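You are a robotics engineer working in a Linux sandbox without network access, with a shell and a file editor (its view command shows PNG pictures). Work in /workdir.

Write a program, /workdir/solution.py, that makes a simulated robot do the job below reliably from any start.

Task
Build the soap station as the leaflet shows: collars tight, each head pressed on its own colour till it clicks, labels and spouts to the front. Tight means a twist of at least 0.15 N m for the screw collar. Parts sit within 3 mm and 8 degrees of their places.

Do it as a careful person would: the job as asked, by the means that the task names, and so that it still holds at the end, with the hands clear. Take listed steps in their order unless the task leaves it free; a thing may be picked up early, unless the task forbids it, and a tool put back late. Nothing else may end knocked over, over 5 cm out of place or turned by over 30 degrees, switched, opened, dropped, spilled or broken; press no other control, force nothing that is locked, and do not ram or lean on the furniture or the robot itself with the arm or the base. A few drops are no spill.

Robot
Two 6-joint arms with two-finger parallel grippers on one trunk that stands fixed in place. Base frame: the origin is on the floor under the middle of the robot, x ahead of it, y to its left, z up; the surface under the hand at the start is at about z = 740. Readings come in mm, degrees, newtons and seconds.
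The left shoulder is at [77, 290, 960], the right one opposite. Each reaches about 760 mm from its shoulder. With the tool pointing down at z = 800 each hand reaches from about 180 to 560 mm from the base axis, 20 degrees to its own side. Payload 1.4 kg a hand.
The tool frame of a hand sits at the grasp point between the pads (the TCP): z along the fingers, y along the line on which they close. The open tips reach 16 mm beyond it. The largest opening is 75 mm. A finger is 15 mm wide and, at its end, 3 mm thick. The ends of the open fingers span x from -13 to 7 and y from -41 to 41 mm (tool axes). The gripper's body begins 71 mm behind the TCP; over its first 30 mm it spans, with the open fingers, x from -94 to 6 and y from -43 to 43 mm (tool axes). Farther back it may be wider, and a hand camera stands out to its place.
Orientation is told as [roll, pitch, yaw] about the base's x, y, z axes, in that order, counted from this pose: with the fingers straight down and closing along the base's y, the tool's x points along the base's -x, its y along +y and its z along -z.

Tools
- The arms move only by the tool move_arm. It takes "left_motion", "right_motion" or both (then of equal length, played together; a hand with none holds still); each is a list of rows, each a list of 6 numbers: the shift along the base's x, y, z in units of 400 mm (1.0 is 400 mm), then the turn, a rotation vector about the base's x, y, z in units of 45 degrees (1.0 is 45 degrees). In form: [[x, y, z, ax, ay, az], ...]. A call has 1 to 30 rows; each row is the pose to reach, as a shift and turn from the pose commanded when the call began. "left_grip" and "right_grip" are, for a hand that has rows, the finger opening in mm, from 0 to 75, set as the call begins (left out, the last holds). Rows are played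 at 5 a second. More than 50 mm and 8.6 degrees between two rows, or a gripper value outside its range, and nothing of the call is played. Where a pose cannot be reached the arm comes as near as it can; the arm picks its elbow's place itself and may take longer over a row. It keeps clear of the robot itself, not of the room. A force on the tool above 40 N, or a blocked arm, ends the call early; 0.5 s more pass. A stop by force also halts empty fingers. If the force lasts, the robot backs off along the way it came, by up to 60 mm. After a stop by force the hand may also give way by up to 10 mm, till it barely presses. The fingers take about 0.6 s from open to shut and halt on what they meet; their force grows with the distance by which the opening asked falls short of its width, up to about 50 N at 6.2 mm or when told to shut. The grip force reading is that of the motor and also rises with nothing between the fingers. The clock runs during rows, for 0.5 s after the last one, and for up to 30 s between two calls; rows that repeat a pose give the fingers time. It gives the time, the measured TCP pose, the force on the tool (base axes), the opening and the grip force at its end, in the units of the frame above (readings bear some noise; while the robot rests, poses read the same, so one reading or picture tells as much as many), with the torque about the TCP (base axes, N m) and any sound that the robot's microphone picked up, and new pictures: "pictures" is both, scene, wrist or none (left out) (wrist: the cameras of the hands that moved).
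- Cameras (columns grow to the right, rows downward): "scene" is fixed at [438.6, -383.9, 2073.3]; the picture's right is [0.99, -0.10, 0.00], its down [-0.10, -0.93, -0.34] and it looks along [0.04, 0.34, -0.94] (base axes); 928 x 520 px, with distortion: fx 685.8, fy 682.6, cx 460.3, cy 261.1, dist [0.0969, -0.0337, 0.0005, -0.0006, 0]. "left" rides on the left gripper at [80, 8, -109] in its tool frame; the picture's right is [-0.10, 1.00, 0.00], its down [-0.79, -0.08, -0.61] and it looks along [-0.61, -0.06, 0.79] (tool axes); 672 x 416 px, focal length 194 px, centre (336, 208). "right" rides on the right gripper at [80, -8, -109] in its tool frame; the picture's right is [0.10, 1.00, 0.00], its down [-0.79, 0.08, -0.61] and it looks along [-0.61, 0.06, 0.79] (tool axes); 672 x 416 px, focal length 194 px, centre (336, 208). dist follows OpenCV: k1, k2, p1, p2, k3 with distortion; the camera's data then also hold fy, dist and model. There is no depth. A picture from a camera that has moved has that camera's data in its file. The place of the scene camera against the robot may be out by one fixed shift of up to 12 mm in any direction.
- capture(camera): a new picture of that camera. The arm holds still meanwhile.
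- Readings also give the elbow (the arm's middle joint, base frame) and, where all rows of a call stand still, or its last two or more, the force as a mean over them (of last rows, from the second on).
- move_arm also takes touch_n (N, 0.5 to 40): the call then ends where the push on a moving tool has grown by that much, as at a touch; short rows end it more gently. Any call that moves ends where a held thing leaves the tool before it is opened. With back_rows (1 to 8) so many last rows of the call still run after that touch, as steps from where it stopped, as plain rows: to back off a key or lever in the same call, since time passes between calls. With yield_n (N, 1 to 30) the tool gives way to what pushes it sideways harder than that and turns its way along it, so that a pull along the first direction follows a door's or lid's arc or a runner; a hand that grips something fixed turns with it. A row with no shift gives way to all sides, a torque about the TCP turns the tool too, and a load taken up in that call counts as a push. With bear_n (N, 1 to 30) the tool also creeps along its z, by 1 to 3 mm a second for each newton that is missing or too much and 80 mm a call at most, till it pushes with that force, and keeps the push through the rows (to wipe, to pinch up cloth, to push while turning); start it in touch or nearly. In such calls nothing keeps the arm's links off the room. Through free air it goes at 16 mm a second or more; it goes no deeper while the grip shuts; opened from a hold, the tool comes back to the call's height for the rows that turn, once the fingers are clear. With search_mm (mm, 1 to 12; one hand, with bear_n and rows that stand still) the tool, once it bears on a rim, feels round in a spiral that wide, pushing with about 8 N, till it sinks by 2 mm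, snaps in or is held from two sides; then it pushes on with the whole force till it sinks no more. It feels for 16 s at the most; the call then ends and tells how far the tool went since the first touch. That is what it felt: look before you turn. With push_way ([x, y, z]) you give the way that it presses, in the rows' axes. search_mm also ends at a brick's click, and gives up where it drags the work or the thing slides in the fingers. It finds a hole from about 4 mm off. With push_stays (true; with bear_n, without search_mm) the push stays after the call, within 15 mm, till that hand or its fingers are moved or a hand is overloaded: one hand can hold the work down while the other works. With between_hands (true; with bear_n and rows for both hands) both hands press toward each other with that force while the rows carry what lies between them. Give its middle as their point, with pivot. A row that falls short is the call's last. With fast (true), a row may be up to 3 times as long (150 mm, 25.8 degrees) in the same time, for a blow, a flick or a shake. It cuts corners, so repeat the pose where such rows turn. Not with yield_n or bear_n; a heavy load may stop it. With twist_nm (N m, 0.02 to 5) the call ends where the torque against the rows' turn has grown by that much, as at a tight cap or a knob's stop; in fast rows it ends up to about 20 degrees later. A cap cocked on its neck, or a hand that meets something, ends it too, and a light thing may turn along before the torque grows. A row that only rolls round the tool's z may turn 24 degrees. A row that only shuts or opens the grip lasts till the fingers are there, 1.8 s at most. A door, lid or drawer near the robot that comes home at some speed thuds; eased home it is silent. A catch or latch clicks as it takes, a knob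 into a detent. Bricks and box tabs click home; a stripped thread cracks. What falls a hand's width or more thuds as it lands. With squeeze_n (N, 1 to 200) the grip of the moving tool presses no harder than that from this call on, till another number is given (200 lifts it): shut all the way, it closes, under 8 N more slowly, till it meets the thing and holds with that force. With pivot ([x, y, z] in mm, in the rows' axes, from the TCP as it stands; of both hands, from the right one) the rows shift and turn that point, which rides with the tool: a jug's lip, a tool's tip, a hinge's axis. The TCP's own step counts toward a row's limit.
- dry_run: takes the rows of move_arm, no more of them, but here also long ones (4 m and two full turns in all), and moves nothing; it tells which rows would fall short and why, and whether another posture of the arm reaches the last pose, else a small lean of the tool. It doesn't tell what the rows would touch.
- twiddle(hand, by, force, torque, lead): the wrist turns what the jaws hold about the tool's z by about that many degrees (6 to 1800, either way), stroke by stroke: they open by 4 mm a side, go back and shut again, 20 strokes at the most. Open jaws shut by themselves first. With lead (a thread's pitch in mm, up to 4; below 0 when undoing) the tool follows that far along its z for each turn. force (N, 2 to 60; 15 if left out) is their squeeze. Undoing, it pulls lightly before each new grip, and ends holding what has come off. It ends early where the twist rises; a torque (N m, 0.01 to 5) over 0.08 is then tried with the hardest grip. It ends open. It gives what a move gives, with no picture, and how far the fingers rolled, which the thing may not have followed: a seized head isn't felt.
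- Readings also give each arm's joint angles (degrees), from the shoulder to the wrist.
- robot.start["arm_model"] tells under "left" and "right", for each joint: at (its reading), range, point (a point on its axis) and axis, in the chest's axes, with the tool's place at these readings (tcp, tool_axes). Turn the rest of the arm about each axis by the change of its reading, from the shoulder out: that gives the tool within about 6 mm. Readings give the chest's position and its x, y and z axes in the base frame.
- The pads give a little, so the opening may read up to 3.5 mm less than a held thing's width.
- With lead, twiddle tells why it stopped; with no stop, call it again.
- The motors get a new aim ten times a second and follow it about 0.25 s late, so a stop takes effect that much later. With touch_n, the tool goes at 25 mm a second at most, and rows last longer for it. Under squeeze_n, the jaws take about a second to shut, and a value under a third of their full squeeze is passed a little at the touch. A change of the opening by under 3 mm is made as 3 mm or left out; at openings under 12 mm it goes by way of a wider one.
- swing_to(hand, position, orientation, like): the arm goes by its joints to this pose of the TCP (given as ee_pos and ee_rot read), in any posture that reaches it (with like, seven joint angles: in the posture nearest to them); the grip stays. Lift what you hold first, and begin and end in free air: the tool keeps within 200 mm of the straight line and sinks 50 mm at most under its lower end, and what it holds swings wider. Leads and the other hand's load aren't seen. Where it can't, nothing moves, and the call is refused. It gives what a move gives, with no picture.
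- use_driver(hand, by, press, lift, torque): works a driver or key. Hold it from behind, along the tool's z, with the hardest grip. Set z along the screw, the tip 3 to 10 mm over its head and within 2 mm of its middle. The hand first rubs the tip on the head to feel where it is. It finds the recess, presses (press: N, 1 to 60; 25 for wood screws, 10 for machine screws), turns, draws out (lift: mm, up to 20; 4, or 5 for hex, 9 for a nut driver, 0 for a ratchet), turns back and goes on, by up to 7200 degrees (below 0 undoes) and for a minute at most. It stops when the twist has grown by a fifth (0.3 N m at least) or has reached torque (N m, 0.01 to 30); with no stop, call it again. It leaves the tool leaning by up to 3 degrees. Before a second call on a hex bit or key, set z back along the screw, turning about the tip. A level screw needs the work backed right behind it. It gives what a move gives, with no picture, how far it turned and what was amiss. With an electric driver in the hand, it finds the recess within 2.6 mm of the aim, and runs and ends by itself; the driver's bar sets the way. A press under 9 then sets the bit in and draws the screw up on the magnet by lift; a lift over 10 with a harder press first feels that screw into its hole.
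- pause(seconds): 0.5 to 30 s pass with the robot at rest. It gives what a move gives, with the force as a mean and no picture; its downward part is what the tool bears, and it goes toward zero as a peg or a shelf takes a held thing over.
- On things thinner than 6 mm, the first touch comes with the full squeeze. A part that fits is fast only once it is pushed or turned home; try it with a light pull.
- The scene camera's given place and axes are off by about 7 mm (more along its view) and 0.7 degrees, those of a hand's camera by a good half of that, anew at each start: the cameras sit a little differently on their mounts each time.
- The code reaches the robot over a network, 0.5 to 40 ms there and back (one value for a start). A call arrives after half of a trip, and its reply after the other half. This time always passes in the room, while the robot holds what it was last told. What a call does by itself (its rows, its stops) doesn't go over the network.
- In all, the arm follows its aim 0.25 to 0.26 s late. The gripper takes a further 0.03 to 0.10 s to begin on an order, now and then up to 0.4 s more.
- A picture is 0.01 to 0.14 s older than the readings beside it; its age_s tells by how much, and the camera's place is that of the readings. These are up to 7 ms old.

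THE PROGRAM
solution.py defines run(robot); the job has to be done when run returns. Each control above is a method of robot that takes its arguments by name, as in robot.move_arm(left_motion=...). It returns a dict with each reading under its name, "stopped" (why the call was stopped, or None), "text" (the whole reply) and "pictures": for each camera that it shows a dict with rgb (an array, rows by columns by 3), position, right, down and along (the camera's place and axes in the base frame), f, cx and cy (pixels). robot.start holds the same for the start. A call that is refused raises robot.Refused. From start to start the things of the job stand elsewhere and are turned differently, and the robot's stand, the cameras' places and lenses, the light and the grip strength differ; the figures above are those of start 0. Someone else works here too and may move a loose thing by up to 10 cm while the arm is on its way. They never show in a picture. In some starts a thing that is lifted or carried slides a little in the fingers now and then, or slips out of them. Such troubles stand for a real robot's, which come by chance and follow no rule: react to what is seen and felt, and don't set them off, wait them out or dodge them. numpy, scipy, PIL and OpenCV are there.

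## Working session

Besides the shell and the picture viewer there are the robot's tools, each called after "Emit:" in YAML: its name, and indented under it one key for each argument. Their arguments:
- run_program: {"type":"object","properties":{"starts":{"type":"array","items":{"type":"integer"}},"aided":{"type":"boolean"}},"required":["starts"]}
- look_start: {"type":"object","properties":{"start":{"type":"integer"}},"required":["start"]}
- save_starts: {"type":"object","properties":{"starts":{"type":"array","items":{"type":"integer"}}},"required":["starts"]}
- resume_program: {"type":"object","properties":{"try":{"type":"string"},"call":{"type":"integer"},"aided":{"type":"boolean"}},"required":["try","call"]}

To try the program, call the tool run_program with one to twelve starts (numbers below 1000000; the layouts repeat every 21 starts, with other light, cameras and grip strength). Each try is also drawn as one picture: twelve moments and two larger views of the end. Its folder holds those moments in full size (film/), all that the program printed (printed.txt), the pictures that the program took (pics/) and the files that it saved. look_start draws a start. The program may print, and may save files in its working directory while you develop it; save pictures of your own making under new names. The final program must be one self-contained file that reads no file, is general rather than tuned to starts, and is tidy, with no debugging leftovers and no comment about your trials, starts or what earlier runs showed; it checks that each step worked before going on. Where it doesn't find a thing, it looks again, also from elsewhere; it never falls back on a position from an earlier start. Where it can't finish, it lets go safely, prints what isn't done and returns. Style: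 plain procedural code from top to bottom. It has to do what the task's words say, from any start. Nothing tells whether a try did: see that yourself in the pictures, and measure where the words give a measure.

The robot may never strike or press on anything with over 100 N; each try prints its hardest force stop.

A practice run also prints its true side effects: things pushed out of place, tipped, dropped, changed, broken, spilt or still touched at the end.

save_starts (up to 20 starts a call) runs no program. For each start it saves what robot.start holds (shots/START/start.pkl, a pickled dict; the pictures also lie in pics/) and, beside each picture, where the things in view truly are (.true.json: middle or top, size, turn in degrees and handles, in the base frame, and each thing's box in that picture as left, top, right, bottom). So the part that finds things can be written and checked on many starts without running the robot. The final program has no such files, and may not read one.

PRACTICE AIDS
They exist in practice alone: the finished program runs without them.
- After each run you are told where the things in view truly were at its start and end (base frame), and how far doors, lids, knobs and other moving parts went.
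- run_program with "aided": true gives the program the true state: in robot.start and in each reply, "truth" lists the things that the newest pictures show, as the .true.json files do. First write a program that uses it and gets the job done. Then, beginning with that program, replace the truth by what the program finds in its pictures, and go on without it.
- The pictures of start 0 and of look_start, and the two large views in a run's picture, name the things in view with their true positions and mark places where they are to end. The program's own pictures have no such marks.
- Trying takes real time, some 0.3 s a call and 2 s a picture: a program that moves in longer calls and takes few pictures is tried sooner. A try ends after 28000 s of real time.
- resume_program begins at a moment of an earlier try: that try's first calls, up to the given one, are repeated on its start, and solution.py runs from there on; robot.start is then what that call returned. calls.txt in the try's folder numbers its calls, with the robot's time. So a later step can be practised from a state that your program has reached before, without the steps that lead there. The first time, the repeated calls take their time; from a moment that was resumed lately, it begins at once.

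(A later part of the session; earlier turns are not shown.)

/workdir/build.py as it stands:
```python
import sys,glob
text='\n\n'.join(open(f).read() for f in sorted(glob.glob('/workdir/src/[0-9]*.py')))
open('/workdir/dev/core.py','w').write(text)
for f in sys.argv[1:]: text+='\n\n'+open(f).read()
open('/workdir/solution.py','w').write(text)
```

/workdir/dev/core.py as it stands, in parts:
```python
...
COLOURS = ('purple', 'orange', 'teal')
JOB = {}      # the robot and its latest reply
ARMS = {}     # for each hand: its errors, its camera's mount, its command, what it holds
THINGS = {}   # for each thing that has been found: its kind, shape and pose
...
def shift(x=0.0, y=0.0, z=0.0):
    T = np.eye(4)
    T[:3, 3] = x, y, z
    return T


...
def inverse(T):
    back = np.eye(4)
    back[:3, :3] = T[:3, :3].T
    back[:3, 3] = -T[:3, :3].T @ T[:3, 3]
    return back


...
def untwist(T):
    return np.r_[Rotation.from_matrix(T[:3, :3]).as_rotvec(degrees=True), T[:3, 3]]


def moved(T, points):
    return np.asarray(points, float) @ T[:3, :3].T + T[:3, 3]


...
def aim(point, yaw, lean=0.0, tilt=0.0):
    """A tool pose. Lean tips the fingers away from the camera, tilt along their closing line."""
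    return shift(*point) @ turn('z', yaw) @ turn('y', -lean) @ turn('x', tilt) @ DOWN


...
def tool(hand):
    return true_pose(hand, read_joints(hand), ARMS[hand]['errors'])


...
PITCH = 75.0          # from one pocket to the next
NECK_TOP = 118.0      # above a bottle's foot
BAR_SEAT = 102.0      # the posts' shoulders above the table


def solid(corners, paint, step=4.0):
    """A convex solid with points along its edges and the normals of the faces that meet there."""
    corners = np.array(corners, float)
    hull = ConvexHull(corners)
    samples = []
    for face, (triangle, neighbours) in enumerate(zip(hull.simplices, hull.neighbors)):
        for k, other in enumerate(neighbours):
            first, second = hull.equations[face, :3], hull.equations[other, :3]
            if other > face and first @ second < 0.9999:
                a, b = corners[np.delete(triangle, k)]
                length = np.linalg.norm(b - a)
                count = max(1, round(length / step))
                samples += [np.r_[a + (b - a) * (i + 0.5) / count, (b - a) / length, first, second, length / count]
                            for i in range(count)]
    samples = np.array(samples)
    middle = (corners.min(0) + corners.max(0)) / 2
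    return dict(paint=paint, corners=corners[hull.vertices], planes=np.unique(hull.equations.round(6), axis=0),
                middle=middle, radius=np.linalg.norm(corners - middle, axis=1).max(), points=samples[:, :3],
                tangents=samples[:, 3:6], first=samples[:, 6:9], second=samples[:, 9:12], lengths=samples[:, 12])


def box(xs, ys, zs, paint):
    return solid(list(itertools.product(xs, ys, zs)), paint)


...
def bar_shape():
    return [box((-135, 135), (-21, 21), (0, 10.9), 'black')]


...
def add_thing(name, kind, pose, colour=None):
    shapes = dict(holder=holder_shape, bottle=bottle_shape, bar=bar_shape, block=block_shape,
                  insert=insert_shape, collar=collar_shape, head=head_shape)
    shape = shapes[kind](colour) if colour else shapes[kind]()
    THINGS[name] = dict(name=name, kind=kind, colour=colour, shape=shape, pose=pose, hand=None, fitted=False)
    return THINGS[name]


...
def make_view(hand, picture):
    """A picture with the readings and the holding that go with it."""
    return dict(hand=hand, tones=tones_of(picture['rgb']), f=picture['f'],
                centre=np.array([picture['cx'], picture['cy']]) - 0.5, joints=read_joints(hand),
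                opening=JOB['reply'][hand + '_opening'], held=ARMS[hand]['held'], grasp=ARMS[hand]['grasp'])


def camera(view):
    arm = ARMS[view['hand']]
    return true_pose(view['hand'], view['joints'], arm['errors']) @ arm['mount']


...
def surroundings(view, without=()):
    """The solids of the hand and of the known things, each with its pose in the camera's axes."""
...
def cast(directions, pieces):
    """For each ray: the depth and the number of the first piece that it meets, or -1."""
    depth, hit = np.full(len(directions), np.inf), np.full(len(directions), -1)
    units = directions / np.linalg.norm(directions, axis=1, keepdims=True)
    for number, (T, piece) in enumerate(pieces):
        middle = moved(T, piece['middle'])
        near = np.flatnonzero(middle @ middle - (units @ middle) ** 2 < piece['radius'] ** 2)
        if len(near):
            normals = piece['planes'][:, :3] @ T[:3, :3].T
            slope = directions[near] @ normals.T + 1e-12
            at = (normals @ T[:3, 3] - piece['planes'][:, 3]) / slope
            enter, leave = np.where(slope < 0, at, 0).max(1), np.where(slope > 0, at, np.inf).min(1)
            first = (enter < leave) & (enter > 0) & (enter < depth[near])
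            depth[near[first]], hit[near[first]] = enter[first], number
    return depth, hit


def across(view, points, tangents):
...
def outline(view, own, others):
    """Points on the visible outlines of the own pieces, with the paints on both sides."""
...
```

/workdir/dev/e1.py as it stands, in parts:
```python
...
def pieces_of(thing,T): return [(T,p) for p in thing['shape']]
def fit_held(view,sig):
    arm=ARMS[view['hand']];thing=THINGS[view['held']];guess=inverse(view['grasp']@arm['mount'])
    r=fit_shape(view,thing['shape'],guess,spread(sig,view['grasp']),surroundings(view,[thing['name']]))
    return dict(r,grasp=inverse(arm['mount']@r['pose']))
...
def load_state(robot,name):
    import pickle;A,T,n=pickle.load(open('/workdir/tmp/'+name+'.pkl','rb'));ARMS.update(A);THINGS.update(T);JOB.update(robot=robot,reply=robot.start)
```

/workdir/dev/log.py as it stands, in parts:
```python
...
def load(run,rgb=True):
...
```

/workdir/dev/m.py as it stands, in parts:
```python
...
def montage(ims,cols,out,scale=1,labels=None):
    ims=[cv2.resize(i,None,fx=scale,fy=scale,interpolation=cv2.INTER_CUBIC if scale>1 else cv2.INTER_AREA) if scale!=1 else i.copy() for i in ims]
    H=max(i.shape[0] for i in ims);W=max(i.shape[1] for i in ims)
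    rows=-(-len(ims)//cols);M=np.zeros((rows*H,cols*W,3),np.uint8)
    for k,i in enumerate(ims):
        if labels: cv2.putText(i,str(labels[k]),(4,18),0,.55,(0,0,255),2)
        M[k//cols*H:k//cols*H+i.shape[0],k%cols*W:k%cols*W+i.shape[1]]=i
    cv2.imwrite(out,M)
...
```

View /workdir/tmp/a.png

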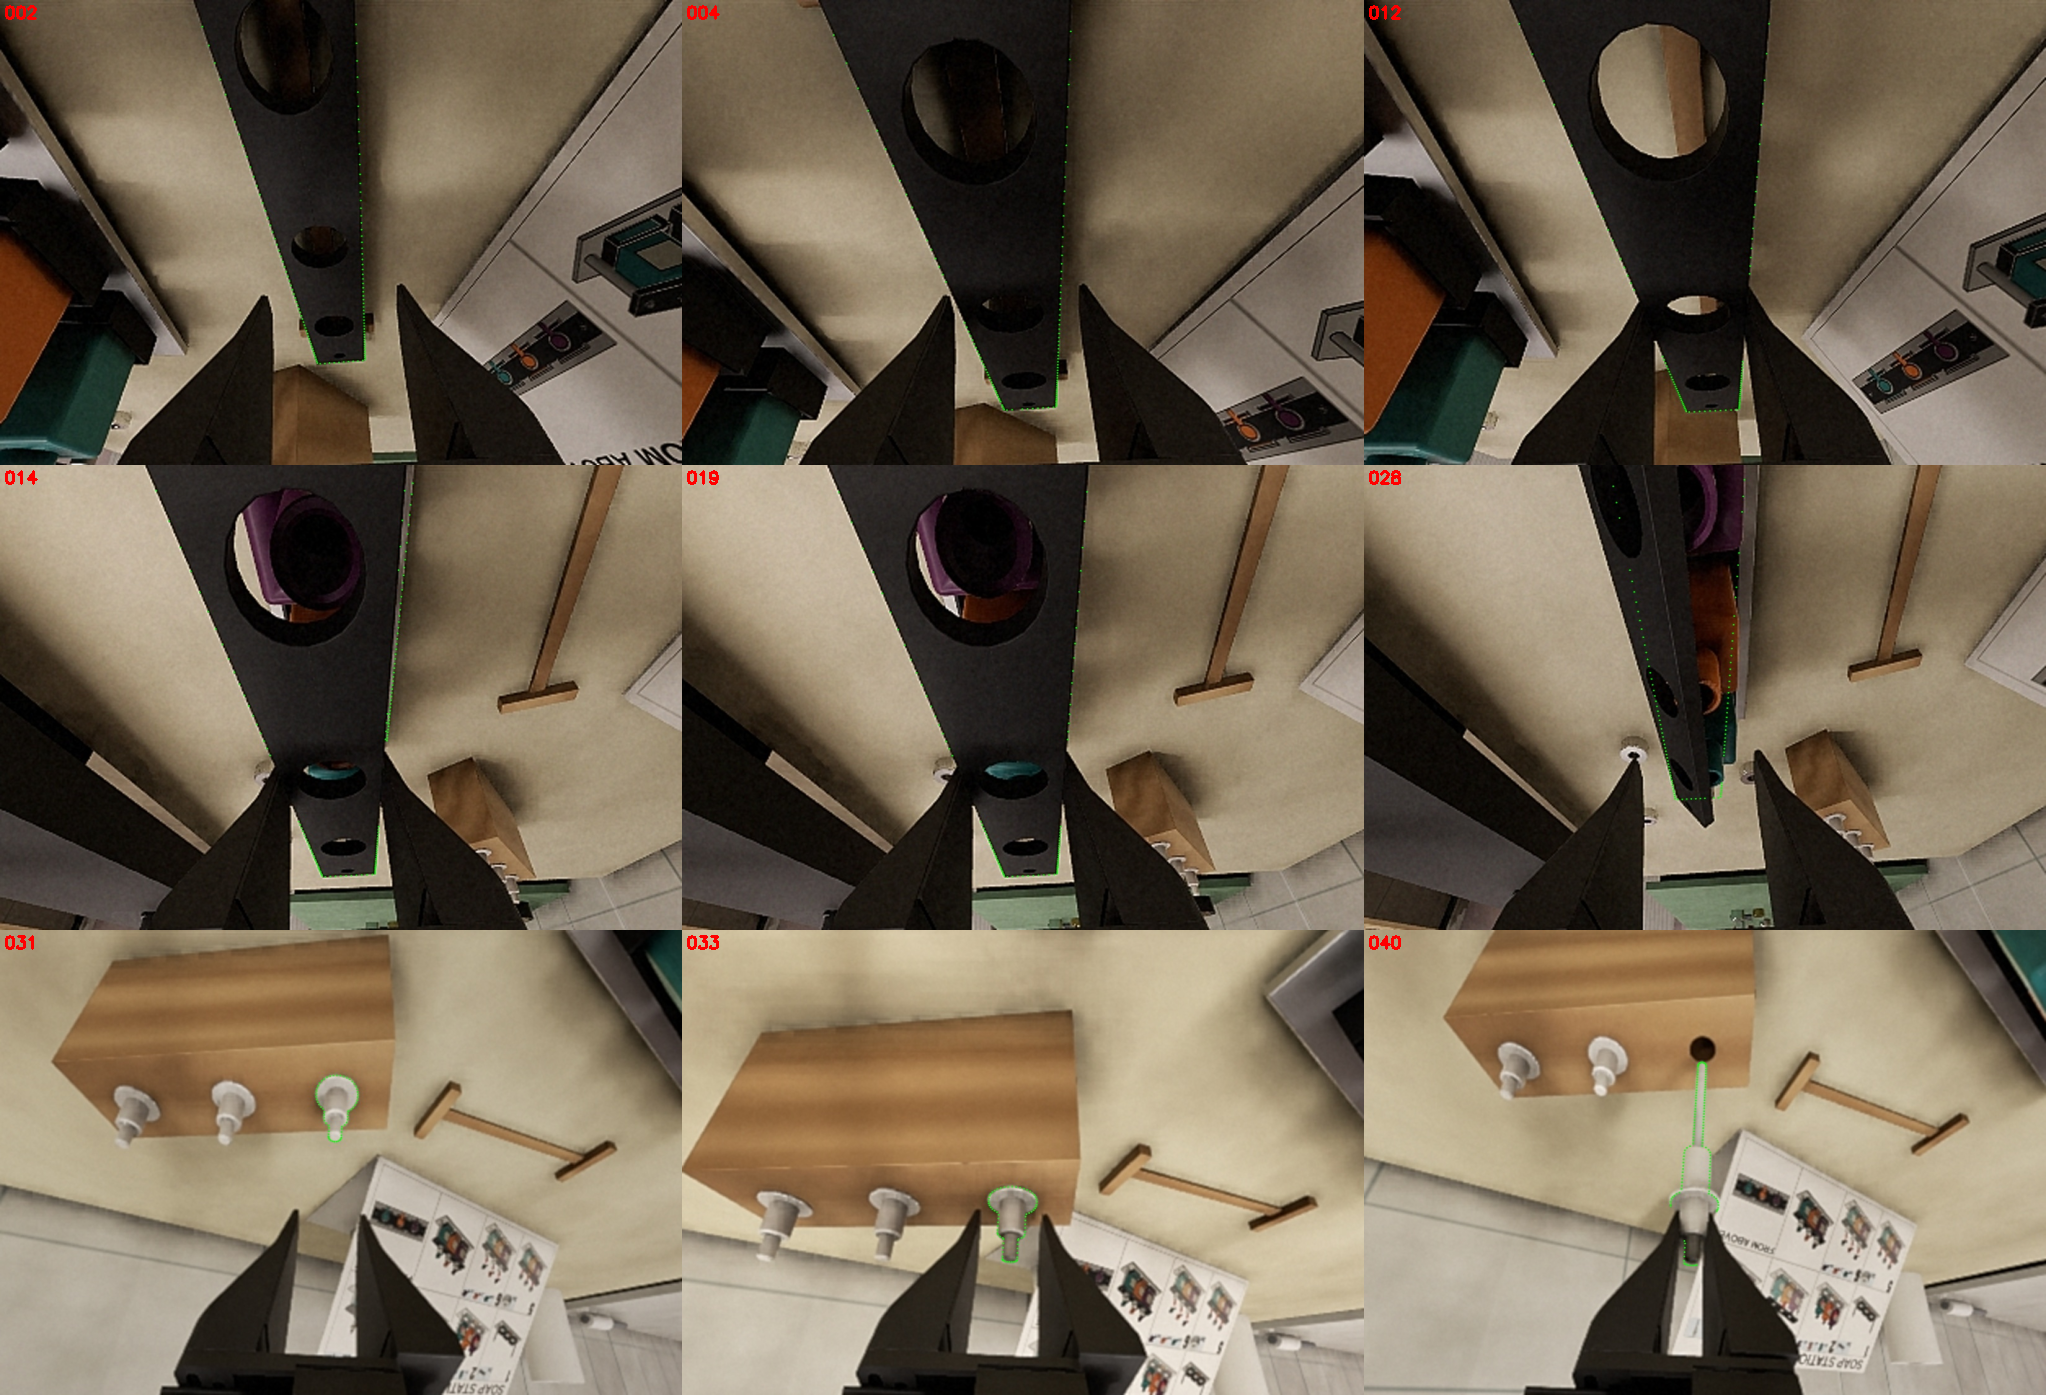

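```bash
cd /workdir; python - <<'EOF'
s=open('src/20_shapes.py').read()
s=s.replace('''def solid(corners, paint, step=4.0):
    """A convex solid with points along its edges and the normals of the faces that meet there."""''','''def solid(corners, paint, step=3.0, holes=()):
    """A convex solid with points along its edges and the normals of the faces that meet there.

    Holes, as (x, radius), go right through it along z.
    """''')
s=s.replace('''    samples = np.array(samples)
''','''    for (x, radius), (z, up) in itertools.product(holes, ((corners[:, 2].min(), -1), (corners[:, 2].max(), 1))):
        count = round(radius * 5)
        for c, s in ((math.cos(a), math.sin(a)) for a in np.arange(count) * 2 * math.pi / count):
            samples.append(np.r_[x + radius * c, radius * s, z, -s, c, 0, 0, 0, up, -c, -s, 0, 2 * math.pi / 5])
    samples = np.array(samples)
''')
s=s.replace("return dict(paint=paint, corners=corners[hull.vertices], planes=np.unique(hull.equations.round(6), axis=0),\n                middle","return dict(paint=paint, holes=holes, corners=corners[hull.vertices], planes=np.unique(hull.equations.round(6), axis=0),\n                middle")
s=s.replace("    return [box((-135, 135), (-21, 21), (0, 10.9), 'black')]","    return [solid(list(itertools.product((-135, 135), (-21, 21), (0, 10.9))), 'black',\n                  holes=[(x, BAR_HOLE) for x in (-PITCH, 0, PITCH)])]")
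s=s.replace("BAR_SEAT = ","BAR_HOLE = 13.3\nBAR_SEAT = ")
open('src/20_shapes.py','w').write(s)
s=open('src/30_fit.py').read()
s=s.replace('''            first = (enter < leave) & (enter > 0) & (enter < depth[near])
''','''            first = (enter < leave) & (enter > 0) & (enter < depth[near])
            for x, radius in piece['holes']:
                ends = [moved(inverse(T), directions[near] * np.minimum(t, 1e4)[:, None]) for t in (enter, leave)]
                first &= np.maximum(*(np.hypot(end[:, 0] - x, end[:, 1]) for end in ends)) > radius
''')
open('src/30_fit.py','w').write(s)
EOF
python build.py; cat > dev/off.py <<'EOF'
"offline helpers"
import sys,pickle,types;sys.path.insert(0,'/workdir/dev');sys.path.insert(0,'/workdir/tmp')
exec(open('/workdir/dev/core.py').read());exec(open('/workdir/dev/aid.py').read());exec(open('/workdir/dev/e1.py').read())
from log import load
from m import montage
def fresh():
    for n,t in list(THINGS.items()): t['shape']=add_thing(n,t['kind'],t['pose'],t['colour'])['shape'];THINGS[n]=t
def view_at(C,n,h):
    k=max(i for i in range(n+1) if h+'_ee_pos' in C[i][3]);JOB['reply']=C[k][3];return dict(make_view(h,C[n][3]['pictures'][h]),n=n)
def drawn(view,items,box=(120,0,560,300),sc=2,gamma=.7):
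    x0,y0,x1,y1=box
    im=cv2.resize(np.ascontiguousarray((255*(view['rgb'][y0:y1,x0:x1,::-1]/255)**gamma).astype(np.uint8)),None,fx=sc,fy=sc,interpolation=cv2.INTER_CUBIC)
    for k,(own,others) in enumerate(items):
        for u in outline(view,own,others)['pixels']: cv2.circle(im,tuple(np.round(((u-[x0,y0]+.5)*sc-.5)*16).astype(int)),14,[(0,255,0),(255,255,0),(0,0,255)][k%3],-1,cv2.LINE_AA,4)
    return im
EOF
cat > tmp/p4.py <<'EOF'
exec(open('/workdir/dev/off.py').read())
C=load('runs/011_start4');load_state(types.SimpleNamespace(start=C[0][3]),'s4b');fresh();bar=THINGS['bar'];A=ARMS['left'];ims=[]
v=view_at(C,12,'left');A.update(held='bar',grasp=aim((0,0,13.5),0,20)@shift(z=0));bar['hand']='left'
JOB['reply']=C[10][3];A['grasp']=inverse(bar['pose']@shift(3,-3.2,1))@tool('left')
for r_ in(13,13.3,13.6,14):
  BAR_HOLE=r_;fresh();v=view_at(C,12,'left');r=fit_held(v,(1.5,2,2,3,2,2));print(r_,r['share'],untwist(inverse(r['grasp'])@A['grasp']),r['grasp'][:3,3])
BAR_HOLE=13.5;fresh()
for n in(12,14,19):
    v=view_at(C,n,'left');r=fit_held(v,(1.5,2,2,3,2,2));A['grasp']=v['grasp']=r['grasp'];print(n,r['share'],r['grasp'][:3,3],untwist(inverse(THINGS['holder']['pose'])@tool('left')@inverse(r['grasp'])))
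    b=THINGS['purple bottle'];E=inverse(camera(v))
    ims.append(drawn(v,[(pieces_of(bar,r['pose']),surroundings(v,['bar']))]+[(pieces_of(THINGS[c+' bottle'],E@THINGS[c+' bottle']['pose']),surroundings(v,[c+' bottle'])) for c in COLOURS[:1]],(240,0,420,290),3.5,.5))
for n in(22,23,24,25):
    JOB['reply']=C[n][3];print(n,untwist(inverse(THINGS['holder']['pose'])@tool('left')@inverse(A['grasp'])))
montage(ims,3,'tmp/a.png')
EOF
python tmp/p4.py
```

```text
13 0.5925366769544019 [ 1.  -0.4 -0.5 -0.1 -0.2 -0.2] [-2.4  0.2 14.4]
13.3 0.5983723747651134 [ 0.8 -0.4 -0.4  0.2 -0.2 -0.3] [-2.1  0.3 14.3]
13.6 0.6115026385155993 [ 0.7 -0.4 -0.4  0.5 -0.2 -0.3] [-1.7  0.3 14.4]
14 0.6435697956295497 [ 0.1 -0.5 -0.2  1.5 -0.3 -1.4] [-0.4  0.3 13.7]
12 0.6055264713199795 [-1.8  0.3 14.4] [ -1.2  -0.4  11.7 -10.1 150.4  52.6]
14 0.5746745311025233 [-1.8  0.2 14.5] [ -2.7   0.1   0.6  -3.2  -1.9 136.2]
19 0.6069991528058902 [-1.6  0.1 14.5] [ -2.3  -0.2  -0.1  -0.9   1.1 140. ]
22 [ -2.4  -0.1   0.   -3.2  -2.4 132.2]
23 [ -2.1  -0.4   0.   -1.7  -0.8 128.3]
24 [ -1.9  -0.4  -0.1  -1.3  -1.3 126.9]
25 [ -1.9  -0.5   0.1  -1.3  -1.3 125.2]
```

View /workdir/tmp/a.png

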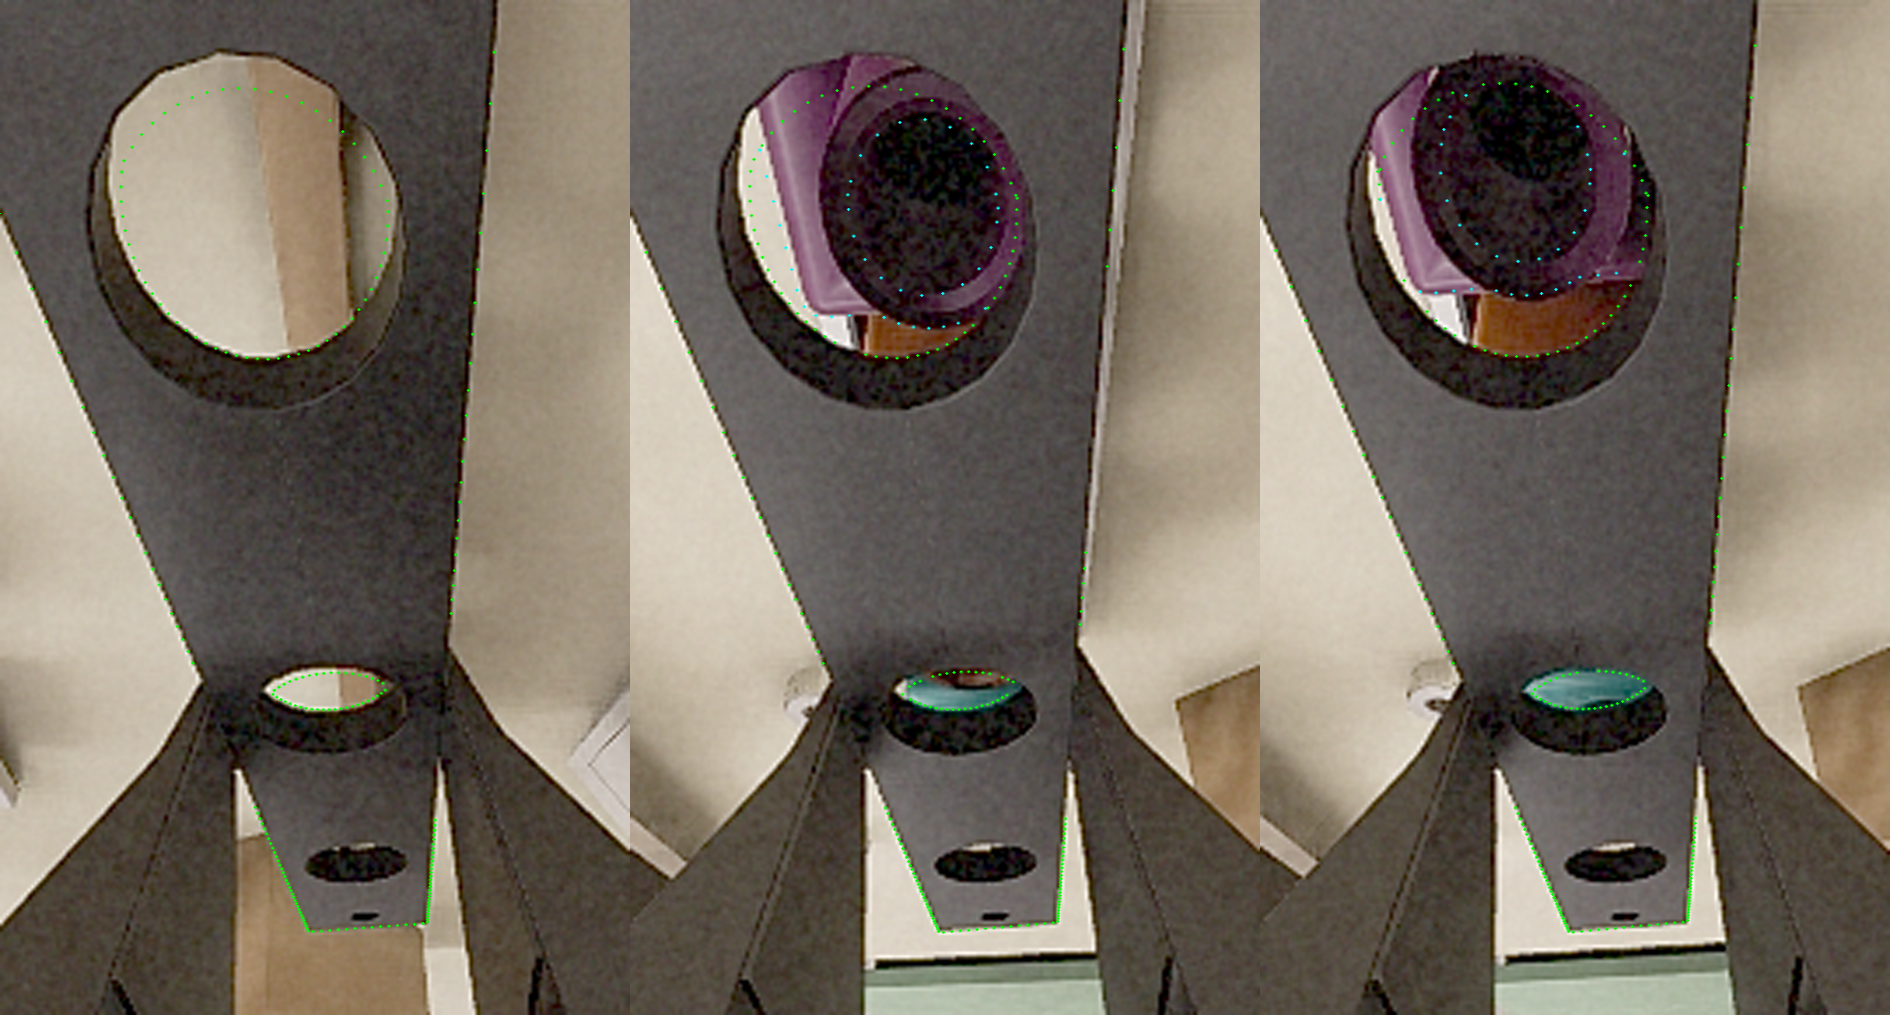

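```bash
cd /workdir; ls; wc -l src/* dev/*; cat src/10_poses.py
```

```text
build.py
dev
pics
runs
shots
solution.py
src
start0
tmp
    182 src/10_poses.py
    156 src/20_shapes.py
    257 src/30_fit.py
    220 src/50_motion.py
     92 src/60_plan.py
      0 dev/__pycache__
     37 dev/aid.py
     27 dev/bundle.py
     13 dev/cal0.py
    915 dev/core.py
     64 dev/e1.py
     15 dev/e2.py
     24 dev/ex.py
     21 dev/geo0.py
     46 dev/kin.py
     27 dev/log.py
     14 dev/m.py
     15 dev/off.py
    142 dev/vis.py
     21 dev/z.py
   2288 total
"""Build the soap station: bottles, locking bar, pump inserts, collars, pump heads.

Lengths are in mm and angles in degrees; a pose is a 4x4 matrix. Things are found by laying
models of their shapes on the hand cameras' pictures. The holder also serves as the gauge by
which the arms' readings are corrected.
"""
import itertools
import math

import cv2
import numpy as np
from scipy import ndimage
from scipy.optimize import least_squares
from scipy.spatial import ConvexHull
from scipy.spatial.transform import Rotation

TABLE = 740.0
SIDE = {'left': 1.0, 'right': -1.0}
COLOURS = ('purple', 'orange', 'teal')

JOB = {}      # the robot and its latest reply
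ARMS = {}     # for each hand: its errors, its camera's mount, its command, what it holds
THINGS = {}   # for each thing that has been found: its kind, shape and pose


class Trouble(Exception):
    """A step did not work."""


# ---------------------------------------------------------------- poses

DOWN = np.diag([-1.0, 1.0, -1.0, 1.0])


def shift(x=0.0, y=0.0, z=0.0):
    T = np.eye(4)
    T[:3, 3] = x, y, z
    return T


def turn(axis, angle):
    i, j = {'x': (1, 2), 'y': (2, 0), 'z': (0, 1)}[axis]
    c, s = math.cos(math.radians(angle)), math.sin(math.radians(angle))
    T = np.eye(4)
    T[i, i], T[i, j], T[j, i], T[j, j] = c, -s, s, c
    return T


def inverse(T):
    back = np.eye(4)
    back[:3, :3] = T[:3, :3].T
    back[:3, 3] = -T[:3, :3].T @ T[:3, 3]
    return back


def twist(six):
    """The pose for a rotation vector and a shift."""
    T = shift(*six[3:])
    T[:3, :3] = cv2.Rodrigues(np.radians(np.array(six[:3], float)))[0]
    return T


def untwist(T):
    return np.r_[Rotation.from_matrix(T[:3, :3]).as_rotvec(degrees=True), T[:3, 3]]


def moved(T, points):
    return np.asarray(points, float) @ T[:3, :3].T + T[:3, 3]


def wrapped(angle, period=360.0):
    return (angle + period / 2) % period - period / 2


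def heading(T):
    return math.degrees(math.atan2(T[1, 0], T[0, 0]))


def slant(T):
    """How far a pose's z is from upright."""
    return math.degrees(math.acos(np.clip(T[2, 2], -1, 1)))


def upright(T, z):
    return shift(T[0, 3], T[1, 3], z) @ turn('z', heading(T))


def raised(T, by):
    return shift(z=by) @ T


def apart(A, B):
    return float(np.linalg.norm(A[:3, 3] - B[:3, 3]))


def aim(point, yaw, lean=0.0, tilt=0.0):
    """A tool pose. Lean tips the fingers away from the camera, tilt along their closing line."""
    return shift(*point) @ turn('z', yaw) @ turn('y', -lean) @ turn('x', tilt) @ DOWN


def spread(sigmas, frame=np.eye(4)):
    """The covariance of a small twist, given its deviations in a frame with this pose."""
    R, (x, y, z) = frame[:3, :3], frame[:3, 3]
    lever = np.radians(np.array([[0, -z, y], [z, 0, -x], [-y, x, 0]]))
    carry = np.block([[R, np.zeros((3, 3))], [lever @ R, R]])
    return carry @ np.diag(np.square(sigmas)) @ carry.T


# ---------------------------------------------------------------- the arms' geometry

JOINTS_LOW = np.array([-148, -88, 14, -88, 2, -118.0])
JOINTS_HIGH = np.array([173, 118, 175, 88, 178, 118.0])
UPPER_ARM, FOREARM = 264.0, math.hypot(245, 60)


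def shoulder(hand):
    return shift(60, 300 * SIDE[hand], 960)


def forward(hand, q):
    """The tool's pose, from the shoulder, for six joint angles."""
    s = SIDE[hand]
    return (turn('z', -s * q[0]) @ shift(20) @ turn('y', q[1]) @ shift(z=UPPER_ARM) @ turn('y', q[2] - 90)
            @ shift(245, 0, 60) @ turn('y', q[3]) @ shift(74) @ turn('z', s * (q[4] - 90))
            @ turn('x', -s * q[5]) @ shift(166.3, 0, -44) @ turn('y', 90))


def backward(hand, T):
    """The joint angles for a tool pose given from the shoulder, and the reach left over."""
    s = SIDE[hand]
    wrist = T[:3, 3] - T[:3, :3] @ (44, 0, 166.3)
    azimuth = math.degrees(math.atan2(wrist[1], wrist[0]))
    local = turn('z', -azimuth) @ T
    yaw = math.degrees(math.asin(max(-1.0, min(1.0, local[1, 2]))))
    pitch = math.atan2(-local[2, 2], local[0, 2])
    out = math.hypot(wrist[0], wrist[1]) - 20 - 74 * math.cos(pitch)
    up = wrist[2] + 74 * math.sin(pitch)
    span = math.hypot(out, up)
    bend = math.acos(max(-1.0, min(1.0, (span ** 2 - UPPER_ARM ** 2 - FOREARM ** 2) / (2 * UPPER_ARM * FOREARM))))
    lift = math.atan2(out, up) - math.atan2(FOREARM * math.sin(bend), UPPER_ARM + FOREARM * math.cos(bend))
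    lift, elbow, pitch = map(math.degrees, (lift, bend + math.atan2(60, 245), pitch))
    rest = turn('z', -yaw) @ turn('y', -pitch) @ local
    roll = math.degrees(math.atan2(rest[2, 1], rest[1, 1]))
    q = np.array([-s * azimuth, lift, elbow, pitch - lift - elbow + 90, 90 + s * yaw, -s * roll])
    return q, UPPER_ARM + FOREARM - span


def true_pose(hand, q, errors):
    """Where the tool truly is. The errors are those of the joints, the shoulder and the tool."""
    return shoulder(hand) @ twist(errors[6:12]) @ forward(hand, q + errors[:6]) @ twist(errors[12:])


def set_errors(hand, errors):
    ARMS[hand].update(errors=errors, from_room=inverse(shoulder(hand) @ twist(errors[6:12])),
                      from_tool=inverse(twist(errors[12:])))


def joints_for(hand, T):
    """The joint readings at which the tool truly has this pose, and the reach left over."""
    arm = ARMS[hand]
    q, spare = backward(hand, arm['from_room'] @ T @ arm['from_tool'])
    return q - arm['errors'][:6], spare


def leeway(hand, T):
    """How well a pose is within the arm's range: the least margin, in mm or degrees."""
    q, spare = joints_for(hand, T)
    return min(spare, (q - JOINTS_LOW).min(), (JOINTS_HIGH - q).min())


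def read_pose(hand):
    reply = JOB['reply']
    roll, pitch, yaw = reply[hand + '_ee_rot']
    return aim(reply[hand + '_ee_pos'], yaw, -pitch, roll)


def read_joints(hand):
    return backward(hand, inverse(shoulder(hand)) @ read_pose(hand))[0]


def tool(hand):
    return true_pose(hand, read_joints(hand), ARMS[hand]['errors'])wc: dev/__pycache__: Is a directory
```

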